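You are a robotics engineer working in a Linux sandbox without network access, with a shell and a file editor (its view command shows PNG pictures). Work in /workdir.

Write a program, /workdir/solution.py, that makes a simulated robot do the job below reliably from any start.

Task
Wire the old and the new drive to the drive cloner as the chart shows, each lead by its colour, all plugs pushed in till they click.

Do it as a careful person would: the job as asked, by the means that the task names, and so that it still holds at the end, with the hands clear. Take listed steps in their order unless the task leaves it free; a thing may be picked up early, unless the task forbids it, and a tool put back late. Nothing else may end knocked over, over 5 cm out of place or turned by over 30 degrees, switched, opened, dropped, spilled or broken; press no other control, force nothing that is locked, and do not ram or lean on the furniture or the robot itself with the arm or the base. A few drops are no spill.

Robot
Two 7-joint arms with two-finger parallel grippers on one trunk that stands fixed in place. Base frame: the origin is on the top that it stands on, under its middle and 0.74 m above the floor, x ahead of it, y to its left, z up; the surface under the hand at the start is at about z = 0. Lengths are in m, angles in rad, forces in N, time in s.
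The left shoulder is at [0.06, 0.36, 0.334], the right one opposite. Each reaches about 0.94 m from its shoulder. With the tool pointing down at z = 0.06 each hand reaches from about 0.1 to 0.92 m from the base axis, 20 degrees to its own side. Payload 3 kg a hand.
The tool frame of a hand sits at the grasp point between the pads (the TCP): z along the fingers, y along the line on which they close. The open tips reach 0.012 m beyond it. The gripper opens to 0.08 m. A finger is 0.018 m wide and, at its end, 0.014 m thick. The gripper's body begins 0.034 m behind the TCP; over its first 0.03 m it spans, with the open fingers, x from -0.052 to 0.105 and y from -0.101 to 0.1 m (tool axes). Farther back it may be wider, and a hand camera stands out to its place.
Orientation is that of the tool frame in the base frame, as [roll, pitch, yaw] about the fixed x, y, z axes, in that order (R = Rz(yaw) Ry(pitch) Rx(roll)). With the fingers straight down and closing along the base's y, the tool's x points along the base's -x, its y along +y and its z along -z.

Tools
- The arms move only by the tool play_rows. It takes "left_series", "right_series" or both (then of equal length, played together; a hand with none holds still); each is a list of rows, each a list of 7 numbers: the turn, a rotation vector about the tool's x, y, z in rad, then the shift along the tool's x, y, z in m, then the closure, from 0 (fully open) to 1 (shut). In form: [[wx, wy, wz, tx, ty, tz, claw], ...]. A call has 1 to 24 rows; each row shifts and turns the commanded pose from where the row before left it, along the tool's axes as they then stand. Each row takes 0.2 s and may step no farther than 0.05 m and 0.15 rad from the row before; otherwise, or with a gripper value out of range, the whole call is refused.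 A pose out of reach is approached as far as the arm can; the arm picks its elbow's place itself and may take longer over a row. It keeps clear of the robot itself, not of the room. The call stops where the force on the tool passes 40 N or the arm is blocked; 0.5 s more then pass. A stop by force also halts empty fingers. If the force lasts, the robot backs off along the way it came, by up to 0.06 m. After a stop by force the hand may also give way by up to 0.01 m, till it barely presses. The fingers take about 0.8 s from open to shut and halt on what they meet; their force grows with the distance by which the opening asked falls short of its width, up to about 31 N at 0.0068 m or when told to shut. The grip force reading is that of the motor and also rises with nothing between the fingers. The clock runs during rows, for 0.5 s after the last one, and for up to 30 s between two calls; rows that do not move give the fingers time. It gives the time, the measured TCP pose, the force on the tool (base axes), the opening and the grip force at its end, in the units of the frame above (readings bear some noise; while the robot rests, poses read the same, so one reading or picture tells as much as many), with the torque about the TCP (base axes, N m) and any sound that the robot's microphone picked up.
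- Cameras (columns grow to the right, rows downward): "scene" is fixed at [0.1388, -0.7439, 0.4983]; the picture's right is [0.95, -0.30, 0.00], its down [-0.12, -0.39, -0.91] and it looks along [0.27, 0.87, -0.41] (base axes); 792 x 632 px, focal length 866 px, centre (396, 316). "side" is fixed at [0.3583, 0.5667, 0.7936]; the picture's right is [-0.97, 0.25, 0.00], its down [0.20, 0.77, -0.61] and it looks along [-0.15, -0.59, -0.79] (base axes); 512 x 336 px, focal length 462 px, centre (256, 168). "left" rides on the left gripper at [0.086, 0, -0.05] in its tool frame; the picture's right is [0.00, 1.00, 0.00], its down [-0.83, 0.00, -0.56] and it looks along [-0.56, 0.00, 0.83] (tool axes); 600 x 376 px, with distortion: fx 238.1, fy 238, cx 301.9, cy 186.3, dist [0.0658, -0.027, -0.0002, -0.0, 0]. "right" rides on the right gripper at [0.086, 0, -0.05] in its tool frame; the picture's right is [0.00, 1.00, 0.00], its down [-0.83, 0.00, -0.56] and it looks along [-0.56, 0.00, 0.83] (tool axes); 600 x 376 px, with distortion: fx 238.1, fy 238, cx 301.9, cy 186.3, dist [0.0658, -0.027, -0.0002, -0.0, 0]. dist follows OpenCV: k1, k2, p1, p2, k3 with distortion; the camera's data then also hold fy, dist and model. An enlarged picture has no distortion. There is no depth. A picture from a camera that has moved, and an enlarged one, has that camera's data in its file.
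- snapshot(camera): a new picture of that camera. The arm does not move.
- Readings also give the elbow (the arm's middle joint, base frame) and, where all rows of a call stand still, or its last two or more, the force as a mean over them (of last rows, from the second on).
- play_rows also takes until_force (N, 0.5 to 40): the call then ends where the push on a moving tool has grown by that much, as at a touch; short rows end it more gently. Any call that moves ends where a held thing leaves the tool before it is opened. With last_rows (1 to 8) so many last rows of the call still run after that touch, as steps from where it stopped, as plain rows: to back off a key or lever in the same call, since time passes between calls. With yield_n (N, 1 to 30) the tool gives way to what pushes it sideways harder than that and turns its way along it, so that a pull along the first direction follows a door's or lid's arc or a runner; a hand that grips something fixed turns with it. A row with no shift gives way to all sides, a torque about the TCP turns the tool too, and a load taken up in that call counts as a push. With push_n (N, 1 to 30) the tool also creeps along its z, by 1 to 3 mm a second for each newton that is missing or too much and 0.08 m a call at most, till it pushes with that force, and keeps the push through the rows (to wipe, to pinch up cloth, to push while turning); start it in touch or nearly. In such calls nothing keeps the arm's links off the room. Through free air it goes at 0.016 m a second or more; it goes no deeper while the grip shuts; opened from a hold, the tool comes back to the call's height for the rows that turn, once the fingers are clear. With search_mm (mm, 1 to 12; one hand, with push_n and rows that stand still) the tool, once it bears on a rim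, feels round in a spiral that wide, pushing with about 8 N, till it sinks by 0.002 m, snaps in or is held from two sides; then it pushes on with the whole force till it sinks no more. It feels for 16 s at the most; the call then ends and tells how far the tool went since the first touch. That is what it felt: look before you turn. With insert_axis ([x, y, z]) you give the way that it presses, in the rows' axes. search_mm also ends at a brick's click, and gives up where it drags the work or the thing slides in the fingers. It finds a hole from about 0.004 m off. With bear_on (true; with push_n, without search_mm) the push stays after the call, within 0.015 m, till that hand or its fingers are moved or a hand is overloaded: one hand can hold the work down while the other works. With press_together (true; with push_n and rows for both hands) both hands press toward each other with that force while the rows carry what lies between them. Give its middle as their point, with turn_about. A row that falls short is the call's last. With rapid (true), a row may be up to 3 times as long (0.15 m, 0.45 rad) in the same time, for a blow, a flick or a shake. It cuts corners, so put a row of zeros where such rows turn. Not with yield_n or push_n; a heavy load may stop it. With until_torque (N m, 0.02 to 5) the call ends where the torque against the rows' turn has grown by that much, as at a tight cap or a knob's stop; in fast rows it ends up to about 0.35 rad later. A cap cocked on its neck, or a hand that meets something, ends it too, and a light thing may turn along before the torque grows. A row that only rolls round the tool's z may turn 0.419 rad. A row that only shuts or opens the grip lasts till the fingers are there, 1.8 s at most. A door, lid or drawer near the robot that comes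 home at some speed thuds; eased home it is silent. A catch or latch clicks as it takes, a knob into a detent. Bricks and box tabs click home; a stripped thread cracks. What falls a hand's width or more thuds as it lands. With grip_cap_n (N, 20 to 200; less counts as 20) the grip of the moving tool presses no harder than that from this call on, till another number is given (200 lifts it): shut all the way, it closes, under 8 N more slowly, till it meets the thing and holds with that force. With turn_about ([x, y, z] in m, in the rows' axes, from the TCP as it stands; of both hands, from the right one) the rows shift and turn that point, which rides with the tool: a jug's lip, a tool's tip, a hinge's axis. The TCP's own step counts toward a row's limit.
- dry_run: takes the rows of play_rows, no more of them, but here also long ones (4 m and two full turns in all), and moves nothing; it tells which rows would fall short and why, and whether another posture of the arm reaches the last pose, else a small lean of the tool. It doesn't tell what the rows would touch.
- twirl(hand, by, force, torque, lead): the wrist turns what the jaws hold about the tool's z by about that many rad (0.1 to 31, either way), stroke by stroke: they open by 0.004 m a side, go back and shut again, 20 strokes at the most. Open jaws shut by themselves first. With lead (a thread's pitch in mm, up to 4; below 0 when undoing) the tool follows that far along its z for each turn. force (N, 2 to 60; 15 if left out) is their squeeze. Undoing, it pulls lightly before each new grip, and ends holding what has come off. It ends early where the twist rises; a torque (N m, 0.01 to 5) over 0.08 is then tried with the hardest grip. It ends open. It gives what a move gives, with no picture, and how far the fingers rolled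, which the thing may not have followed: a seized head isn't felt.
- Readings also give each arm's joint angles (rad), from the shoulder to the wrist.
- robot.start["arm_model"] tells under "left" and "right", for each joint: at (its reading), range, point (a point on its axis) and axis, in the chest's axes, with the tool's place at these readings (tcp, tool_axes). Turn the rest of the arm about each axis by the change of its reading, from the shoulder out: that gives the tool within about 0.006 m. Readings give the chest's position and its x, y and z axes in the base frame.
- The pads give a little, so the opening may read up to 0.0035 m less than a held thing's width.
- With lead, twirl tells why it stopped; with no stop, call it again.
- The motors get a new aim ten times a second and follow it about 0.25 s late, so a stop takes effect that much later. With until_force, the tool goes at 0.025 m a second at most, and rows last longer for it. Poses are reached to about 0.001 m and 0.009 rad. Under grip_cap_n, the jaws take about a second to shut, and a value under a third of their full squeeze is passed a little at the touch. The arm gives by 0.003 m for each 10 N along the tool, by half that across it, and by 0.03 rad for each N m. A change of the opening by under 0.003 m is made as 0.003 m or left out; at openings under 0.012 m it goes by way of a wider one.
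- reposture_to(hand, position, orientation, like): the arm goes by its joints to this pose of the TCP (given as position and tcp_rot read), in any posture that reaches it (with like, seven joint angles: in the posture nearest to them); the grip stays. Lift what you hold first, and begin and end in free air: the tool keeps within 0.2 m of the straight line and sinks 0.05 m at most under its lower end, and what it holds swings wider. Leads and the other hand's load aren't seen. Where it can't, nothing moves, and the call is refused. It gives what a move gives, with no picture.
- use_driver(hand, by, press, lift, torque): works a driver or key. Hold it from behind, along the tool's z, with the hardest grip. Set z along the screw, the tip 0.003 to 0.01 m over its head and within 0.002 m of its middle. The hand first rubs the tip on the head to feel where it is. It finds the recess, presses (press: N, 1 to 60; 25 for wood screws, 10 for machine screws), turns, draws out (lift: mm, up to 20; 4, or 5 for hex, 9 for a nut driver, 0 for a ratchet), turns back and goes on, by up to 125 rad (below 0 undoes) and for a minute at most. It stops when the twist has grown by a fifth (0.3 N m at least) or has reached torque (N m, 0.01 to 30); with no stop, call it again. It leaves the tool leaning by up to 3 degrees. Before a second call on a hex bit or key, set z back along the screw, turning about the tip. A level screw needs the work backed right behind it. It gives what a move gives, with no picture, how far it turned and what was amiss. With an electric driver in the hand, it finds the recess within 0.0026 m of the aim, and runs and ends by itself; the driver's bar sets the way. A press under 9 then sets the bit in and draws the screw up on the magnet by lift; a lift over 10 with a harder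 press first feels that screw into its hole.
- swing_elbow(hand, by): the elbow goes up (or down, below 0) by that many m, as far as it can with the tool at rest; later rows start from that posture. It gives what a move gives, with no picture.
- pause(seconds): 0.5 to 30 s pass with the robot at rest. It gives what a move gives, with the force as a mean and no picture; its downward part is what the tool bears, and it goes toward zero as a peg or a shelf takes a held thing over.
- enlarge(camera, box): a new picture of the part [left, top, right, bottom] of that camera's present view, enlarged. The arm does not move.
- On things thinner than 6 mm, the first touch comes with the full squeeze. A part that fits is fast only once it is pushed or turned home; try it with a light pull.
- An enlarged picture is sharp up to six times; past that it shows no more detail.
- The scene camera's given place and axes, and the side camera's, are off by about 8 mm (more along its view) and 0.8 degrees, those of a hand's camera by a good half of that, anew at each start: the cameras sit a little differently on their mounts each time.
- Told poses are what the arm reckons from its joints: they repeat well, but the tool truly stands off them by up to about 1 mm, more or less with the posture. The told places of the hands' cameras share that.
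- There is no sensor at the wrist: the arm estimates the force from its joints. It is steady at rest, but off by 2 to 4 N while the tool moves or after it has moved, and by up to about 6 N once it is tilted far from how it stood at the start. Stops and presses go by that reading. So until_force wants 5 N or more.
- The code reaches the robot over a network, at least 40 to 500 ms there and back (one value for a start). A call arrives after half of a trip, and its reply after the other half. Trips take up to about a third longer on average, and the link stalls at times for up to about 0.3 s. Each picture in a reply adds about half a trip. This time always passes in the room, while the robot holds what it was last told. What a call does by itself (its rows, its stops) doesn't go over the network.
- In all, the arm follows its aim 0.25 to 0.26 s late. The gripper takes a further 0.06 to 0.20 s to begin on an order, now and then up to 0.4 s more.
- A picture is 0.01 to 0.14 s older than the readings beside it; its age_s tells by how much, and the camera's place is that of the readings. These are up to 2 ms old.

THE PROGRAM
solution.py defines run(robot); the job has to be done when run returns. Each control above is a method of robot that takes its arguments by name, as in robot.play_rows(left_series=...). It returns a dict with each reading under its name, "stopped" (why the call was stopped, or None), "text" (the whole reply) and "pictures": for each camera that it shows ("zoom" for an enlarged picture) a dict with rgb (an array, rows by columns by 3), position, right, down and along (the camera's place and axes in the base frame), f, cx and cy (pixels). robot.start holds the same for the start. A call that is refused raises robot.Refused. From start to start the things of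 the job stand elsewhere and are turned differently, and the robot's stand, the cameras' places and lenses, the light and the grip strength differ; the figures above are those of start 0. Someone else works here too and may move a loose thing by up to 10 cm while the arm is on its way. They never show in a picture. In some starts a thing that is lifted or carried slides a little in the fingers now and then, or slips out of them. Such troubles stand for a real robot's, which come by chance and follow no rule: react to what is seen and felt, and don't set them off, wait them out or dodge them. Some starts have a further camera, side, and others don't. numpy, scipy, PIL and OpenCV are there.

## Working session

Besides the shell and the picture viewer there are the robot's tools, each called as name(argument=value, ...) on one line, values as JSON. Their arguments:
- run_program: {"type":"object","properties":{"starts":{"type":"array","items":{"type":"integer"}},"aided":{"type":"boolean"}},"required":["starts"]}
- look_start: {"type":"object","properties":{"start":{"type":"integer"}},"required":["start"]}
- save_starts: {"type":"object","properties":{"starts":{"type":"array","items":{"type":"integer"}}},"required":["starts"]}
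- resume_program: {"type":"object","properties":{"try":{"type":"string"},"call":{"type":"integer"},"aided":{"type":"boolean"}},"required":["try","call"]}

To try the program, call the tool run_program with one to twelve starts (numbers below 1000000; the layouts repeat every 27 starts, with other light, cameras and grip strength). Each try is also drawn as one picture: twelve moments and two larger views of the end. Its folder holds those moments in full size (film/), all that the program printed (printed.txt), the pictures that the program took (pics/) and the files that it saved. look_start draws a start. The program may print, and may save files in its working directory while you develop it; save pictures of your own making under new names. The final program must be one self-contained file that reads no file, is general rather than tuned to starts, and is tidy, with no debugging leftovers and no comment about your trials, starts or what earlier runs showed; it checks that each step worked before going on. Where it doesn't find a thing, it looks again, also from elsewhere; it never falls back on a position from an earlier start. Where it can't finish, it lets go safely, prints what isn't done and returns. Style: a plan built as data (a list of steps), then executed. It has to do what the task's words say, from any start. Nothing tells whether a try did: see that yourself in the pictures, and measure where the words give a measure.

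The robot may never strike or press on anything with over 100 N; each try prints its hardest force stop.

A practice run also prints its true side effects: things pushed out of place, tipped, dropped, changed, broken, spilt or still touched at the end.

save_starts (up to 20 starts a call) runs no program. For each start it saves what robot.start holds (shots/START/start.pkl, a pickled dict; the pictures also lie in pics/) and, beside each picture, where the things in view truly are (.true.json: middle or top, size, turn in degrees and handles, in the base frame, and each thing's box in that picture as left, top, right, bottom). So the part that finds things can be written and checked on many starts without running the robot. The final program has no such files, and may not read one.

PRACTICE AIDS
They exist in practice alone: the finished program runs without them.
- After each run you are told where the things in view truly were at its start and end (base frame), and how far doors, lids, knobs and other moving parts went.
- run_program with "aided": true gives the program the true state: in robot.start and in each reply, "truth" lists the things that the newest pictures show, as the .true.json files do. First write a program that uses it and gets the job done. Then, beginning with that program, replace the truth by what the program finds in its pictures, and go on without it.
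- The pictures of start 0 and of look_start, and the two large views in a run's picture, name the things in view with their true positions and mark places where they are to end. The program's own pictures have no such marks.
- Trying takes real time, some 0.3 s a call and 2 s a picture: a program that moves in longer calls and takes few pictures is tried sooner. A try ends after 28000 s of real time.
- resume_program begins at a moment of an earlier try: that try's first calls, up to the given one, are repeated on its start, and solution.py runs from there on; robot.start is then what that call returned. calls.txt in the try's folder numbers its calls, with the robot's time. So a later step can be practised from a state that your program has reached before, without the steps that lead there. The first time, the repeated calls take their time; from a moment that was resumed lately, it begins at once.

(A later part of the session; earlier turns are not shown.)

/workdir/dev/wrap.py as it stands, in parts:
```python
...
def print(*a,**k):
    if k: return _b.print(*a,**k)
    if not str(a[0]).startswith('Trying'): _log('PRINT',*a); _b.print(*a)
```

```bash
cd /workdir && cat src/p4_plan.py
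```

```text
# ---------------------------------------------------------------- which lead first, which end first

@dataclass(eq=False)
class Lead:
    """A lead. Its ends are numbered from the left: each has a seat, and is either home or loose."""
    colour: str
    row: Pose
    seats: list
    home: set
    loose: dict

    def overhang(self, places, ahead=0.0):
        """How deep (m) places lie under the loop in which this lead hangs once it is plugged in."""
        first, second = self.row.to_local([seat.place for seat in self.seats])
        half_span = (first - second)[1] / 2
        depth = np.sqrt(max(2 * (CORD_LENGTH / np.pi) ** 2 - half_span ** 2, 0.0))
        local = self.row.to_local(places) - (first + second) / 2
        out = np.maximum(-local[..., 0] - ahead - TAIL_OFFSET, 0.0) / (depth + 0.025)
        aside = np.abs(local[..., 1]) / (half_span + 0.033)
        return 0.1 * np.maximum(1 - (out ** 2.3 + aside ** 2.3) ** (1 / 2.3), 0.0)

    def encloses(self, place):
        left, aside, right = self.row.to_local([self.seats[0].place, place, self.seats[1].place])[:, 1]
        return left > aside > right

    def bother(self, end, places, other):
        """How ill (m) a plug fares at these places while the other end is at `other`.

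        It must not be crossed, nor swung round to lie along the devices' faces, nor dragged.
        """
        places, other = self.row.to_local(places), self.row.to_local(other)
        apart = (places - other)[..., 1] * (1 - 2 * end)
        swung = np.minimum(apart - 0.13, places[..., 0] + 0.115)
        dragged = np.linalg.norm(places - other, axis=-1) - 0.24
        return sum(np.maximum(excess, 0.0) for excess in (0.045 - apart, swung, dragged))

    def unease(self, end, places, earlier):
        """How ill (m) a plug would wait at these places while the other end is being plugged in."""
        return self.bother(end, places, self.seats[1 - end].place) + sum(
            lead.overhang(places, ahead=0.02) for lead in earlier)

    def trouble(self, end, places, earlier):
        """The cost of leaving a plug at these places till its turn, which comes after the earlier leads."""
        cost = 400 * sum(lead.overhang(places, ahead=0.008) for lead in earlier)
        unease = self.unease(end, places, earlier)
        if 1 - end not in self.loose:
            return cost + 400 * unease
        partner = self.loose[1 - end].pose.place
        instead = min(1 + 400 * self.unease(1 - end, partner, earlier), 4)
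        return cost + np.minimum(400 * unease, instead + 60 * unease) + 400 * self.bother(1 - end, partner, places)


def rests_on(upper, lower):
    """Whether one lead's cloud lies on top of another's where the two meet."""
    if not len(upper) or not len(lower):
        return False
    meeting = [cloud[cKDTree(other[:, :2]).query(cloud[:, :2])[0] < 0.005, 2]
               for cloud, other in ((upper, lower), (lower, upper))]
    return min(map(len, meeting)) > 10 and np.median(meeting[0]) - np.median(meeting[1]) > 0.0015


def lead_order(scene, leads, turns):
    """The order of the leads in which the fewest plugs have to be moved out of the way first."""
    hanging = [lead for lead in leads if len(lead.home) == 2]
    coming = [lead for lead in leads if len(lead.home) < 2]
    piled = [(a, b) for a, b in permutations(coming, 2) if rests_on(scene.clouds[a.colour], scene.clouds[b.colour])]

    def effort(order):
        total = 0.1 * sum(order.index(upper) > order.index(lower) for upper, lower in piled)
        for rank, lead in enumerate(order):
            earlier = [*hanging, *order[:rank]]
            total += rank * (0.3 * len(lead.home) - 0.5 * turns[lead.colour])
            for plug in lead.loose.values():
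                depth = sum(other.overhang(plug.pose.place) for other in earlier)
                total += depth + 0.05 * (depth > 0.003 or device_gap(side_grip_pose(plug), lead.row) < 0)
            unease = min((lead.unease(end, plug.pose.place, earlier) for end, plug in lead.loose.items()), default=0)
            total += unease + 0.03 * (unease > 0.01)
        return total

    return [lead.colour for lead in (*hanging, *min(permutations(coming), key=effort))]


# ---------------------------------------------------------------- where to grip, where to put

@dataclass
class Grip:
    """A way to take a plug: by its sides, or by its cord with `slack` between fingers and plug."""
    plug: Plug
    tool: Pose
    opening: float
    clash: float
    cost: float
    slack: float = 0.0

    @property
    def shallow(self):
        """Whether the fingers cover so little of the plug that it would tip under a push."""
        return self.tool.place[2] - TIP > self.plug.pose.place[2] - 0.003

    def reversed(self):
        return replace(self, tool=self.tool.turned(np.pi), cost=self.cost + 1.5)

    def leaning_away(self):
        return replace(self, tool=tool_pose(self.tool.place + 0.001 * UP, self.tool.facing, -0.15), cost=self.cost + 1)


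def patch(half_length, half_width, spacing=0.004):
    """Points that cover a level rectangle."""
    xs, ys = (np.linspace(-half, half, int(2 * half / spacing) + 2) for half in (half_length, half_width))
    return np.array([[x, y, 0.0] for x in xs for y in ys])


def finger_patch(opening):
    return patch(FINGER_HALF_WIDTH, opening / 2 + FINGER_THICKNESS)


def device_gap(tool, row):
    """How far the hand's body stays in front of the devices; large if it passes over them."""
    corners = row.to_local(tool.to_base(HAND_UNDERSIDE))
    return np.min(np.where(corners[:, 2] > DEVICE_HEIGHT, 1.0, -corners[:, 0]))


def side_grip_pose(plug, back=0.004, lowest_tips=0.0008):
    lean = np.clip(plug.pose.pitch, -0.2, 0.1) + 0.07
    tool = tool_pose(plug.pose.to_base([-back, 0.0, 0.0]), plug.pose.yaw, lean)
    return tool.lifted_to(max(tool.place[2] - 0.006, lowest_tips) + TIP)


def nearness(tree, places, margin):
    """For each row of places: how many of them have a tree's points near, counted from 0 to 1 each."""
    distance = tree.query(places[..., :2], k=[6], distance_upper_bound=margin)[0][..., 0]
    return np.maximum(1 - distance / margin, 0).sum(axis=-1)


class Surroundings:
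    """All that lies round one loose plug, for judging where there is room for the fingers."""

    def __init__(self, scene, lead, end, earlier, tried, arms):
        self.lead, self.end, self.earlier, self.tried, self.arms = lead, end, earlier, tried, arms
        self.plug, self.row = lead.loose[end], lead.row
        plug = self.plug
        own = scene.clouds[plug.colour]
        self.cord = trace_cord(plug, own)
        on_plug = np.all(np.abs(plug.pose.to_local(own)[:, :2]) < plug.half[:2] + [RELIEF[0], 0.005], axis=1)
        on_cord = cKDTree(self.cord[:, :2]).query(own[:, :2])[0] < 0.007
        tops = [other.pose.to_base(patch(other.half[0] + 0.004, other.half[1], 0.002) + [0.004, 0, other.half[2]])
                for colour in COLOURS for other in scene.plugs(colour) if other is not plug]
        self.points = np.concatenate([own[~on_plug & ~on_cord], scene.points(plug.colour), *tops])
        self.others = cKDTree(scene.points(plug.colour)[:, :2])
        fixed = [scene.clouds[other.colour] for other in earlier if other.home]
        self.fixed = cKDTree(np.concatenate([own[:0], *fixed])[:, :2])
        self._trees = {}

    def crowding(self, places, above=-0.02, margin=0.004):
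        """How many of the places have something near that is higher than `above`."""
        level = round(above / 0.002)
        if level not in self._trees:
            self._trees[level] = cKDTree(self.points[self.points[:, 2] > level * 0.002, :2])
        return nearness(self._trees[level], places, margin)

    def failures_at(self, tool):
        return sum(np.linalg.norm(tool.place - place) < 0.008 for place in self.tried)

    def caught(self):
        """Whether the plug lies inside a hanging loop while its port lies outside it."""
        return any(len(other.home) == 2 and other.overhang(self.plug.pose.place) > 0.025
                   and not other.encloses(self.lead.seats[self.end].place) for other in self.earlier)

    def side_grips(self):
        """Grips on the plug's sides, best first; over a lying cord the finger tips stay a little higher."""
        plug, grips = self.plug, []
        covered = self.crowding(plug.pose.to_base(patch(*plug.half[:2])), plug.pose.place[2] + 0.004, 0.003)
        for back, skew in product((0.004, 0.002, 0.006, 0.008), (0.0, -0.12, 0.12, -0.25, 0.25)):
            opening = 2 * plug.half[1] + 0.011 + 0.02 * abs(skew)
            fingers = side_grip_pose(plug, back).turned(skew).to_base(finger_patch(opening))
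            lying = self.crowding(fingers)
            tool = side_grip_pose(plug, back, 2 * CORD_RADIUS + 0.0005) if lying > 0.3 else side_grip_pose(plug, back)
            if device_gap(tool.turned(skew), self.row) > 0.004:
                clash = covered + self.crowding(fingers, max(tool.place[2] - TIP - 0.003, 0.008))
                clash += 3 * self.failures_at(tool) + 5 * (plug.match < 0.5)
                cost = clash + 0.03 * lying + 50 * abs(back - 0.004) + 2 * abs(skew)
                grips.append(Grip(plug, tool.turned(skew), opening, clash, cost))
        return sorted(grips, key=lambda grip: grip.cost)

    def cord_grips(self):
        """The best grip on each stretch of the cord; the fingers may stand a little askew to it."""
        best = {}
        for index, skew in product(range(1, len(self.cord) - 1), (0.0, -0.25, 0.25, -0.5, 0.5)):
            place, slack, opening = self.cord[index], 0.005 * index, 0.016 + 0.014 * abs(skew)
            yaw = wrapped(yaw_of(self.cord[index - 1] - self.cord[index + 1]) - self.row.yaw, np.pi) + self.row.yaw
            tool = tool_pose(at_height(place, max(place[2] - 0.008, 0.0) + TIP), yaw + skew)
            fingers = tool.to_base(finger_patch(opening))
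            on_plug = np.all(np.abs(self.plug.pose.to_local(fingers)[:, :2]) < self.plug.half[:2] + 0.003, axis=1)
            if device_gap(tool, self.row) > 0.005 and not on_plug.any():
                clash = self.crowding(fingers, place[2] - 0.012) + 3 * self.failures_at(tool)
                grip = Grip(self.plug, tool, opening, clash, clash + 0.3 + 25 * slack + 4 * skew ** 2, slack)
                best[index // 4] = min(grip, best.get(index // 4, grip), key=lambda grip: grip.cost)
        return list(best.values())

    def drawing_grips(self):
        """Grips that are good for moving the plug; the hand may be the other way round, or lean to reach."""
        grips = self.side_grips()[:1] + self.cord_grips()
        cramped = [grip for grip in grips if min(arm.strain(grip.tool) for arm in self.arms) > 0.01]
        variants = [*map(Grip.reversed, grips), *map(Grip.leaning_away, cramped)]
        return grips + [grip for grip in variants if device_gap(grip.tool, self.row) > 0.005]

    def reach(self, places):
        """The least strain with which an arm takes the plug from these places, however far its cord swings it."""
        swings = self.row.yaw + (1 - 2 * self.end) * np.array([0.0, 0.5, 1.0])
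        return np.mean([np.min([arm.strain(tool_pose(places + 0.01 * UP, yaw)) for arm in self.arms], axis=0)
                        for yaw in swings], axis=0)

    def tautness(self, plug, shifts):
        """How much (m) cord the shifted plug would lack to lie at ease, if its other end is home."""
        if 1 - self.end not in self.lead.home:
            return 0.0
        span = plug.to_base([-0.04, 0, 0]) + shifts - self.lead.seats[1 - self.end].to_base([-0.04, 0, 0])
        return np.maximum(np.linalg.norm(span, axis=1) - CORD_LENGTH + 0.075, 0.0)

    def open_place(self, grip, arm, must_gain):
        """The cost of the best draw with this grip, and the tool pose at which it ends (or None)."""
        lead, row = self.lead, self.row
        steps = np.array(list(product(np.arange(-0.18, 0.061, 0.01), np.arange(-0.15, 0.151, 0.01), [0.0])))
        paths = grip.tool.place + (steps @ row.axes.T)[:, None] * np.linspace(0, 1, 24)[:, None]
        free = nearness(self.fixed, paths, 0.008) == 0
        if 1 - self.end in lead.home:
            tether = np.linalg.norm(paths - lead.seats[1 - self.end].to_base([-TAIL_OFFSET, 0, 0]), axis=-1)
            free &= tether[:, -1] < np.maximum(CORD_LENGTH - grip.slack - 0.05, tether[:, 0] - 0.005)
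        steps, shifts = steps[free], steps[free] @ row.axes.T
        pull = -heading(self.plug.pose.yaw) if grip.slack < 0.02 else unit((grip.tool.place - self.plug.tail) * LEVEL)
        unruly = np.linalg.norm(np.cross(shifts, pull), axis=1) + 4 * np.maximum(-shifts @ pull, 0)
        askew = wrapped(self.plug.pose.yaw - row.yaw)
        straighten = -askew if grip.slack < 0.04 else wrapped(row.yaw - grip.tool.facing, np.pi) / 2
        ceiling = lead.trouble(self.end, self.plug.pose.place, self.earlier) - 1 if must_gain else np.inf
        choices = [(np.inf, None)]
        for rotation in np.clip(straighten, -1.4, 1.4) * np.array([1.0, 0.6, 0.2] if abs(straighten) > 0.3 else [1.0]):
            tool = grip.tool.turned(rotation).lifted_to(TIP + 0.001)
            plug = self.plug.pose if grip.slack > 0.04 else tool @ grip.tool.inverse() @ self.plug.pose
            plug = level_pose(at_height(plug.place, PLUG_HEIGHT / 2), plug.yaw)
            places, strain = row.to_local(plug.place + shifts), arm.strain(tool.shifted(shifts))
            fingers = tool.to_base(finger_patch(grip.opening)[::2]) + shifts[:, None]
            body = plug.to_base(patch(0.02, self.plug.half[1], 0.006)) + shifts[:, None]
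            room = plug.to_base(patch(0.016, self.plug.half[1] + 0.022, 0.008)) + shifts[:, None]
            trail = plug.to_base(np.linspace([-0.02, 0, 0], [-0.1, 0, 0], 16)) + shifts[:, None]
            sweep = sum(self.crowding(fingers - share * shifts[:, None], 0.014, 0.012) for share in (0.25, 0.5, 0.75))
            trouble = lead.trouble(self.end, plug.place + shifts, self.earlier)
            cost = (trouble + 10 * np.linalg.norm(shifts, axis=1) + 150 * grip.slack * unruly
                    + 200 * strain + 300 * self.reach(plug.place + shifts) + 200 * self.tautness(plug, shifts)
                    + 150 * np.maximum(places[:, 0] + 0.09 + 0.05 * abs(np.sin(askew + rotation)), 0)
                    + 2 * abs(askew + rotation) + nearness(self.others, body, 0.007)
                    + self.crowding(room, 0.008, 0.01) + 0.1 * self.crowding(room, margin=0.01)
                    + 1.5 * nearness(self.others, trail, 0.01) + self.crowding(trail, 0.008, 0.016)
                    + 0.6 * self.crowding(fingers) + 0.6 * sweep)
            allowed = (device_gap(tool, row) - steps[:, 0] > 0.005) & (np.abs(places[:, 1]) < 0.36) & (strain < 0.012)
            allowed &= (np.linalg.norm(shifts, axis=1) + 0.03 * abs(rotation) > 0.019) & (trouble < ceiling)
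            if allowed.any():
                best = np.where(allowed, cost, np.inf).argmin()
                choices.append((cost[best], tool.shifted(shifts[best])))
        return min(choices, key=lambda choice: choice[0])
```

```bash
cd /workdir && cat src/p5_job.py
```

```text
# ---------------------------------------------------------------- the job

# Camera places for mapping the leads: toward the arm's own side, out from the devices, and the lean.
SURVEY_STATIONS = ((0.22, 0.0, -0.75), (0.08, 0.16, -0.32), (-0.06, 0.0, -0.75), (-0.2, 0.16, -0.32))
STANDOFF = TONGUE_LENGTH + 0.011


def seat_of(port, gap=0.0):
    """The pose of a plug that is home in the port, or that stands `gap` short of it."""
    return port.pose.shifted(-(PLUG_LENGTH / 2 + gap) * port.pose.axes[:, 0])


def centred(hold):
    """A plug's pose in the tool once the fingers have squared it between them."""
    level = tool_pose(np.zeros(3), 0.0)
    plug = level @ hold
    return level.inverse() @ Pose(plug.place * [1, 0, 1], turn([0.0, -plug.pitch, 0.0]))


class Job:
    """What is known of the bench, and the actions that the steps are made of."""

    def __init__(self, robot):
        self.arms = [Arm(robot, side) for side in SHOULDERS]
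        self.row = self.scene = self.colour = None
        self.wiring, self.kinds, self.order = [], {}, []
        self.turns = dict.fromkeys(COLOURS, 0)
        self.clicked, self.doubtful, self.checked = set(), set(), set()
        self.tried = []
        self.hold = self.origin = None

    # ---- hands

    def park(self, arm):
        arm.aim_fingers(FULL_OPENING)
        arm.rise(0.36)
        arm.travel(tool_pose([0.3, 0.66 * arm.outward, 0.42], 0.6 * arm.outward), within=0.02)

    def park_both(self, attempt):
        for arm in sorted(self.arms, key=lambda arm: arm is not self.arm):
            self.park(arm)

    def use(self, arm):
        if arm is not self.arm:
            self.park(self.arm)
            self.arm = arm

    def easiest_arm(self, *poses):
        return min(self.arms, key=lambda arm: max(map(arm.strain, poses)) + 0.001 * (arm is not self.arm))

    def let_go(self):
        """Open the fingers a little, then wide once they are over the leads, and raise the hand."""
        arm = self.arm
        self.origin = self.scene = None
        if arm.pose.place[2] < HOVER_Z - 0.01:
            if arm.claw > 0.99:
                arm.set_fingers(max(arm.opening + 0.009, 0.016))
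                arm.glide(arm.pose.shifted(0.014 * UP), stride=0.007)
                arm.set_fingers(0.045)
            arm.glide(arm.pose.lifted_to(HOVER_Z), stride=0.02)

    def recover(self):
        """After a setback: put back what the hand still holds, and let go."""
        arm = self.arm
        if self.origin is not None and arm.opening > 0.001:
            here = arm.pose
            if here.place[2] > 0.035:
                here = here.shifted(-0.012 * self.row.axes[:, 0]).lifted_to(CARRY_Z)
            arm.glide(here, self.origin.lifted_to(here.place[2]), stride=0.015, until_force=12)
            arm.lower_to(arm.pose.lifted_to(self.origin.place[2]))
        self.let_go()

    # ---- looking

    def look_from(self, place, yaw, lean, points=None):
        self.arm.aim_fingers(FULL_OPENING)
        self.arm.travel(tool_pose_for_camera(place, yaw, lean), within=0.03)
        self.arm.set_fingers(FULL_OPENING)
        return self.arm.look(points)

    def find_devices(self, attempt):
        place = np.array([[0.24, 0.0, 0.38], [0.3, 0.1, 0.4], [0.3, -0.1, 0.4]])[attempt % 3]
        self.row = find_row(self.look_from(place, 0.0, -0.26))
        if self.row is None:
            raise Setback("the devices are not seen")

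    def find_ports(self, attempt, arm):
        """Measure the ports with this arm's camera, which calibrates the camera as well."""
        self.use(arm)
        arm.calibration, views, pads = Calibration(), [], None
        for index, aside in enumerate(arm.outward * np.array([0.2, 0.12, 0.0, -0.12, -0.2]) * (1 - 0.1 * attempt)):
            depth, height = ((0.13, 0.18), (0.17, 0.21))[(index + attempt) % 2]
            part = self.row.to_base(box_corners([0.0, 0.15, 0.02]) + [0.0, aside, 0.035])
            views.append(self.look_from(self.row.to_base([-depth, aside, height]), self.row.yaw, 0.0, part))
            if index == attempt:
                fingers = arm.look(arm.pose.to_base(box_corners([0.02, 0.058, 0.012])))
                pads = sight_pads(fingers, arm.pose, arm.opening)
        arm.ports, mount = adjust_ports(self.row, pads, views)
        arm.calibration = Calibration(mount, white_balance(pads))
        middle = np.mean([port.pose.place for port in arm.ports], axis=0)
        self.row = level_pose(at_height(middle, 0.0), arm.ports[0].pose.yaw)

    def read_wiring(self, attempt):
        """Read from the chart which colour goes to which port; each lead must join ports of one kind."""
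        place = self.row.to_base([0.03 * attempt, 0.0, 0.38])
        whole = self.look_from(place, self.row.yaw, 0.0)
        pixels = np.concatenate(list(chart_lines(whole, self.row).values()))
        box = box_corners([45.0, 20.0, 0.0])[:, :2]
        close = self.arm.look(whole.camera.place + whole.rays((pixels[::5, None] + box).reshape(-1, 2)))
        wiring = read_chart(chart_lines(close, self.row))
        kinds = {(colour, port.kind) for colour, port in zip(wiring, self.arm.ports)}
        if len(wiring) != PORT_COUNT or len(kinds) != len(COLOURS):
            raise Setback("the chart is not made out")
        self.wiring, self.kinds, self.order = wiring, dict(kinds), list(COLOURS)

    def survey(self, attempt):
        """Map the leads, unless the map still holds; each further attempt looks from other places."""
        if any("pop" in arm.heard for arm in self.arms):
            self.check_ports(attempt)
        if self.scene is None:
            width, depth, height = ((1.0, 0.0, 0.32), (0.8, 0.04, 0.3), (0.6, 0.07, 0.33))[attempt % 3]
            stations = [(self.row.to_base([-out - depth, self.arm.outward * aside * width, height]), lean + 2 * depth)
                        for aside, out, lean in SURVEY_STATIONS]
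            if self.arm.outward * self.row.to_local(self.arm.pose.place)[1] < 0:
                stations.reverse()
            views = [self.look_from(place, self.row.yaw, lean) for place, lean in stations]
            self.scene = Scene(views, self.row, self.kinds)
        return [self.lead(colour, 0.6 if attempt < 3 else 0.3) for colour in self.order]

    def ports_of(self, colour):
        return [index for index, wanted in enumerate(self.wiring) if wanted == colour]

    def lead(self, colour, least_match):
        """A lead as the map shows it; a plug that is seen in its port without a click is in doubt."""
        indices, plugs = self.ports_of(colour), self.scene.plugs(colour, least_match)
        seats = [seat_of(self.arm.ports[index]) for index in indices]
        for index, seat in zip(indices, seats):
            elsewhere = [plug for plug in plugs if np.linalg.norm(plug.pose.place - seat.place) > 0.008]
            if len(elsewhere) < len(plugs) and index not in self.clicked:
                self.clicked.add(index)
                self.doubtful.add(index)
                self.checked.discard(index)
            plugs = elsewhere
        home = {end for end, index in enumerate(indices) if index in self.clicked}
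        plugs = sorted(plugs[:2 - len(home)], key=lambda plug: -self.row.to_local(plug.pose.place)[1])
        return Lead(colour, self.row, seats, home, dict(zip(sorted({0, 1} - home), plugs)))

    def surroundings(self, leads, lead, end):
        earlier = [other for rank, other in enumerate(leads)
                   if other is not lead and (rank < leads.index(lead) or len(other.home) == 2)]
        return Surroundings(self.scene, lead, end, earlier, self.tried, self.arms)

    # ---- handling

    def take(self, grip):
        """Check from close by that the plug still lies there, then go down and grip."""
        arm, self.scene = self.arm, None
        self.tried.append(grip.tool.place)
        hover = grip.tool.lifted_to(HOVER_Z)
        nearer = hover.shifted((grip.plug.pose.place - hover.place) * LEVEL / 2)
        arm.aim_fingers(grip.opening)
        arm.travel(nearer if arm.strain(nearer) <= arm.strain(hover) + 0.005 else hover)
        spread = np.array([0.002, 0.002, 0.0005, 0.1, 0.1, 0.1])
        plug = fit_plug([arm.look(grip.plug.frame(0.01))], grip.plug, spread, CLOSE_REACHES)
        shift = (plug.pose.place - grip.plug.pose.place) * LEVEL
        if plug.match < 0.55 * grip.plug.match or np.linalg.norm(shift) > 0.006:
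            raise Setback(f"the {plug.colour} plug is no longer where it was seen")
        tool = grip.tool.shifted(shift).turned(0.0 if grip.slack else wrapped(plug.pose.yaw - grip.plug.pose.yaw))
        if device_gap(tool, self.row) < 0.002:
            tool = grip.tool
        above = tool.lifted_to(max(GUARDED_Z, tool.place[2] + 0.015))
        arm.move(tool.lifted_to(HOVER_Z), above, within=0.001, stride=0.02)
        if arm.lower_to(tool) > 0.0055:
            raise Setback(f"the fingers come down on something beside the {plug.colour} plug")
        arm.set_fingers(0.0)
        least, most = (0.0008, 0.0085) if grip.slack else 2 * plug.half[1] + np.array([-0.003, 0.001])
        if not least < arm.opening < most:
            raise Setback(f"the fingers close to {arm.opening:.4f} m on the {plug.colour} lead")
        self.origin, self.hold = arm.pose, centred(arm.pose.inverse() @ plug.pose)
        return plug

    def slide_back(self, plug):
        """Draw the gripped plug back along the top, so that its tongue does not lift a cord."""
        self.arm.glide(self.arm.pose.shifted(0.0015 * UP - 0.02 * heading(plug.pose.yaw)), stride=0.005, until_force=12)

    def draw_out(self, candidates, must_gain):
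        """Bring that one of the plugs to a better place for which it is easiest; tell whether one was moved."""
        best = (np.inf, None, None, None)
        for around in candidates:
            for grip, arm in product(around.drawing_grips(), self.arms):
                price = grip.cost + 100 * arm.strain(grip.tool) + 0.3 * (arm is not self.arm)
                if arm.strain(grip.tool) < 0.02 and price < best[0]:
                    cost, goal = around.open_place(grip, arm, must_gain)
                    best = min(best, (price + cost, grip, arm, goal), key=lambda choice: choice[0])
        _, grip, arm, goal = best
        if goal is None:
            return False
        self.use(arm)
        self.checked.clear()
        plug = self.take(grip)
        if not grip.slack:
            self.slide_back(plug)
        height = max(arm.pose.place[2], TIP + (0.012 if grip.slack else 0.014))
        arm.carry(arm.pose.lifted_to(height), goal.lifted_to(height))
        arm.lower_to(goal)
        self.tried.pop()
        self.let_go()
        return True

    def measure_hold(self, plug, port):
        """Measure how the plug sits between the fingers, and where the port shows beside it."""
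        arm = self.arm
        expected = plug.at(arm.pose @ self.hold)
        view = arm.look(np.concatenate([expected.frame(0.003), port.pose.to_base(box_corners([0.0, 0.014, 0.007]))]))
        spread = np.array([0.004, 0.0007, 0.003, 0.02, 0.2, 0.02])
        for ahead, pitch in product((0.0, -0.005, 0.005), (0.0, -0.3, 0.3)):
            start = expected.at(expected.pose.nudged(np.array([ahead, 0, 0, 0, pitch, 0])))
            held = fit_plug([view], start, spread, (0.003, 0.002, 0.001, 0.0005))
            if held.match > 0.7:
                break
        else:
            raise Setback(f"the {plug.colour} plug is not made out between the fingers")
        self.hold = arm.pose.inverse() @ held.pose
        for _, seen in find_rims(view, port.pose, (0.018, -0.01, 0.01)):
            eye, spot = port.pose.to_local([view.camera.place, seen.pose.place])
            on_face = spot - (spot - eye) * spot[0] / (spot[0] - eye[0])
            if seen.kind == port.kind and np.linalg.norm(on_face) < 0.003:
                return Port(port.kind, port.pose.shifted(port.pose.axes @ on_face))
        return port

    def offering(self, port, gap):
        """The tool pose that holds the plug square to the port, `gap` short of home."""
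        seat = seat_of(port, gap)
        tool = tool_pose(np.zeros(3), port.pose.yaw, max(-(tool_pose(np.zeros(3), 0.0) @ self.hold).pitch, -0.03))
        return tool.shifted(seat.place - (tool @ self.hold).place)

    def push_home(self, port):
        """Push straight in, feeling for the opening; tell whether the plug clicked."""
        arm, inward = self.arm, port.pose.axes[:, 0]
        clicks = arm.heard.count("snap")
        arm.play([np.zeros(6)] * 5, push_n=30, search_mm=4, insert_axis=list(map(float, inward @ arm.pose.axes)))
        short = -seat_of(port).to_local((arm.pose @ self.hold).place)[0]
        if arm.heard.count("snap") == clicks and short < 0.005:
            arm.glide(arm.pose.shifted(0.012 * inward), stride=0.001, until_force=24)
        return arm.heard.count("snap") > clicks

    def plug_in(self, grip, index):
        """Carry a plug to its port, push it in till it clicks, let go, and see that it sits."""
        arm, port = self.arm, self.arm.ports[index]
        self.checked.clear()
        plug = self.take(grip)
        self.slide_back(plug)
        arm.carry(arm.pose.lifted_to(CARRY_Z), self.offering(port, STANDOFF + 0.02).lifted_to(CARRY_Z))
        for _ in range(3):
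            arm.carry(self.offering(port, STANDOFF), within=0.001)
            seen = self.measure_hold(plug, port)
            home = self.offering(seen, 0.0)
            if not -0.013 < self.hold.place[0] < 0.0025 or abs(home.pitch) > 0.45 or device_gap(home, self.row) < 0:
                raise Setback(f"the {plug.colour} plug has slid too far between the fingers")
            arm.carry(self.offering(seen, TONGUE_LENGTH + 0.003), within=0.0007)
            if self.push_home(seen):
                break
            arm.glide(arm.pose.shifted(-0.015 * port.pose.axes[:, 0]), stride=0.005)
        else:
            raise Setback(f"the {plug.colour} plug does not click into port {index + 1}")
        self.clicked.add(index)
        self.tried.pop()
        self.let_go()
        self.check_port(index)
        if index not in self.clicked:
            raise Setback(f"the {plug.colour} plug has not stayed in port {index + 1}")

    def check_port(self, index):
        """From just above a port, see whether its plug is there; if it is in doubt, press it home again."""
        port = self.arm.ports[index]
        home = Plug(self.wiring[index], port.kind, seat_of(port))
        spread = np.array([0.004, 0.001, 0.0001, 0.03, 0.05, 0.05])
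        plug = fit_plug([self.arm.look(home.frame(0.008))], home, spread, CLOSE_REACHES)
        offset = home.pose.to_local(plug.pose.place)
        if plug.match < 0.45 or np.any(np.abs(offset[1:]) > 0.004):
            self.clicked.discard(index)
        elif index in self.doubtful or offset[0] < -0.002:
            self.doubtful.add(index)
            self.take(Grip(plug, side_grip_pose(plug), 2 * plug.half[1] + 0.011, 0.0, 0.0))
            self.origin = None
            self.push_home(port)
            self.let_go()
        self.doubtful.discard(index)
        self.checked.add(index)

    # ---- the steps of the wiring

    def check_ports(self, attempt):
        """Look at the plugs not seen since a lead was last handled; after a pop, all are in doubt."""
        for arm in self.arms:
            if "pop" in arm.heard:
                self.doubtful, self.checked = set(self.clicked), set()
            arm.heard = ""
        for index in sorted(self.clicked - self.checked):
            port = self.arm.ports[index]
            hover = side_grip_pose(Plug(self.wiring[index], port.kind, seat_of(port))).lifted_to(HOVER_Z)
            self.use(self.easiest_arm(hover))
            self.arm.aim_fingers(0.04)
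            self.arm.travel(hover)
            self.check_port(index)

    def choose_lead(self, attempt):
        """Settle the order of the leads that are not in yet, and take up the first of them."""
        self.colour = None
        if len(self.clicked) < PORT_COUNT:
            leads = self.survey(attempt)
            self.order = lead_order(self.scene, leads, self.turns)
            self.colour = next((colour for colour in self.order if set(self.ports_of(colour)) - self.clicked), None)
        if self.colour:
            self.turns[self.colour] += 1

    def make_room(self, attempt):
        """Move the plugs of later leads away from where this lead is going to hang."""
        for _ in range(6 - 2 * attempt if self.colour else 0):
            leads = self.survey(attempt)
            current = leads[self.order.index(self.colour)]
            in_the_way = [self.surroundings(leads, lead, end) for lead in leads for end, plug in lead.loose.items()
                          if lead is not current and current.overhang(plug.pose.place) > 0.003]
            if not self.draw_out(in_the_way, must_gain=True):
                return

    def connect_end(self, attempt, ends):
        """Plug in an end of the lead, so that `ends` of them are in; first bring its plugs to good places."""
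        for draws in range(6):
            if not self.colour or len(self.clicked.intersection(self.ports_of(self.colour))) >= ends:
                return
            leads = self.survey(attempt)
            lead = leads[self.order.index(self.colour)]
            if len(lead.home) + len(lead.loose) < 2:
                if draws < 2 and self.uncover(leads, lead):
                    continue
                if attempt < 3 or not lead.loose:
                    raise Setback(f"a {lead.colour} plug is not seen")
            plugs = [self.surroundings(leads, lead, end) for end in lead.loose]
            choices, awkward = self.ways_in(plugs, tolerance=1.0 + draws + attempt)
            unease = min((choice[0] for choice in choices), default=0.0)
            if awkward and (draws < 3 or len(awkward) == len(plugs)) and self.draw_out(awkward, must_gain=False):
                continue
            if unease > 0.01 and draws < 5 and self.draw_out(plugs, must_gain=True):
                continue
            if not choices:
                raise Setback(f"there is no room to grip the {lead.colour} lead")
            _, grip, arm, index = min(choices, key=lambda choice: choice[0] + 0.002 * choice[1].cost)
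            self.use(arm)
            self.plug_in(grip, index)
        if len(self.clicked.intersection(self.ports_of(self.colour))) < ends:
            raise Setback(f"the {self.colour} plug is still hard to get at")

    def uncover(self, leads, lead):
        """Move away a plug that lies on this lead and may hide one of its plugs; tell whether there was one."""
        cloud = self.scene.clouds[lead.colour]
        on_top = [self.surroundings(leads, other, end) for other in leads for end, plug in other.loose.items()
                  if other is not lead and plug.pose.place[2] > 0.008
                  and np.any(np.linalg.norm(cloud - plug.pose.place, axis=1) < 0.04)]
        return self.draw_out(on_top, must_gain=False)

    def ways_in(self, plugs, tolerance):
        """The ways to plug in a lead's loose ends, each with its partner's unease; and the awkward plugs."""
        choices, awkward = [], []
        for around in plugs:
            lead, end = around.lead, around.end
            approach = side_grip_pose(around.plug.at(lead.seats[end]), back=STANDOFF + 0.02).lifted_to(CARRY_Z)
            grips = [(grip, self.easiest_arm(grip.tool, approach)) for grip in around.side_grips()]
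            grips = [(grip, arm) for grip, arm in grips if max(map(arm.strain, (grip.tool, approach))) < 0.02]
            if not grips or grips[0][0].clash + 2.5 * grips[0][0].shallow + 3 * around.caught() > tolerance:
                awkward.append(around)
            if grips:
                partner = lead.loose.get(1 - end)
                unease = lead.unease(1 - end, partner.pose.place, around.earlier) if partner else 0.0
                choices.append((unease, *grips[0], self.ports_of(lead.colour)[end]))
        return choices, awkward


# ---------------------------------------------------------------- the plan

@dataclass
class Step:
    aim: str
    action: object
    arguments: tuple = ()
    attempts: int = 3
    essential: bool = False


def build_plan(job):
    """All steps of the job. The spare rounds do nothing unless a lead is left over."""
    preparation = [Step("move the hands out of the view", job.park_both, essential=True),
                   Step("find the devices", job.find_devices, essential=True),
                   *(Step(f"find the ports with the {arm.side} camera", job.find_ports, (arm,), 4, essential=True)
                     for arm in job.arms),
                   Step("read the chart", job.read_wiring, essential=True)]
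    one_lead = [Step("choose the next lead", job.choose_lead),
                Step("make room for the lead", job.make_room),
                Step("plug in one end of the lead", job.connect_end, (1,), 5),
                Step("plug in the other end of the lead", job.connect_end, (2,), 5)]
    check = [Step("check the plugs", job.check_ports)]
    spare_rounds = 2 * (2 * one_lead + check)
    return preparation + len(COLOURS) * one_lead + check + spare_rounds


def carry_out(job, step):
    """Try a step till it works or its attempts are used up; tell whether it worked."""
    setbacks = (Setback, job.arm.robot.Refused)
    for attempt in range(step.attempts):
        try:
            step.action(attempt, *step.arguments)
            return True
        except setbacks as setback:
            print(f"Trying to {step.aim}: {setback}.")
            with suppress(*setbacks):
                job.recover()
    return False


def run(robot):
    job = Job(robot)
    for step in build_plan(job):
        if not carry_out(job, step) and step.essential:
            break
    carry_out(job, Step("clear the hands", job.park_both))
    missing = [f"port {index + 1}" for index in range(PORT_COUNT) if index not in job.clicked - job.doubtful]
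    print(f"Not done: no plug sits in {', '.join(missing)} (from the left)." if missing else "All plugs are in.")
```

```bash
cd /workdir && (python -m pyflakes solution.py 2>&1 || true) && python - <<'E'
import ast,re
src=open('solution.py').read()
t=ast.parse(src)
names=set()
for n in ast.walk(t):
    if isinstance(n,(ast.FunctionDef,ast.ClassDef)): names.add(n.name)
for n in t.body:
    if isinstance(n,ast.Assign):
        for x in ast.walk(n.targets[0]):
            if isinstance(x,ast.Name): names.add(x.id)
    if isinstance(n,(ast.Import,ast.ImportFrom)):
        for a in n.names: names.add((a.asname or a.name))
print('used once:',[n for n in sorted(names) if len(re.findall(r'\b'+re.escape(n)+r'\b',src))<2])
print('max line',max(map(len,src.splitlines())))
print([l for l in src.splitlines() if re.search(r'open\(|truth|imwrite|pickle|sleep|TODO',l)])
E
md5sum solution.py
```

```text
python3.13: No module named pyflakes
used once: ['__matmul__', 'run']
max line 120
[]
ed81a24cec6f8146d9dc014d19f3a2f3  solution.py
```

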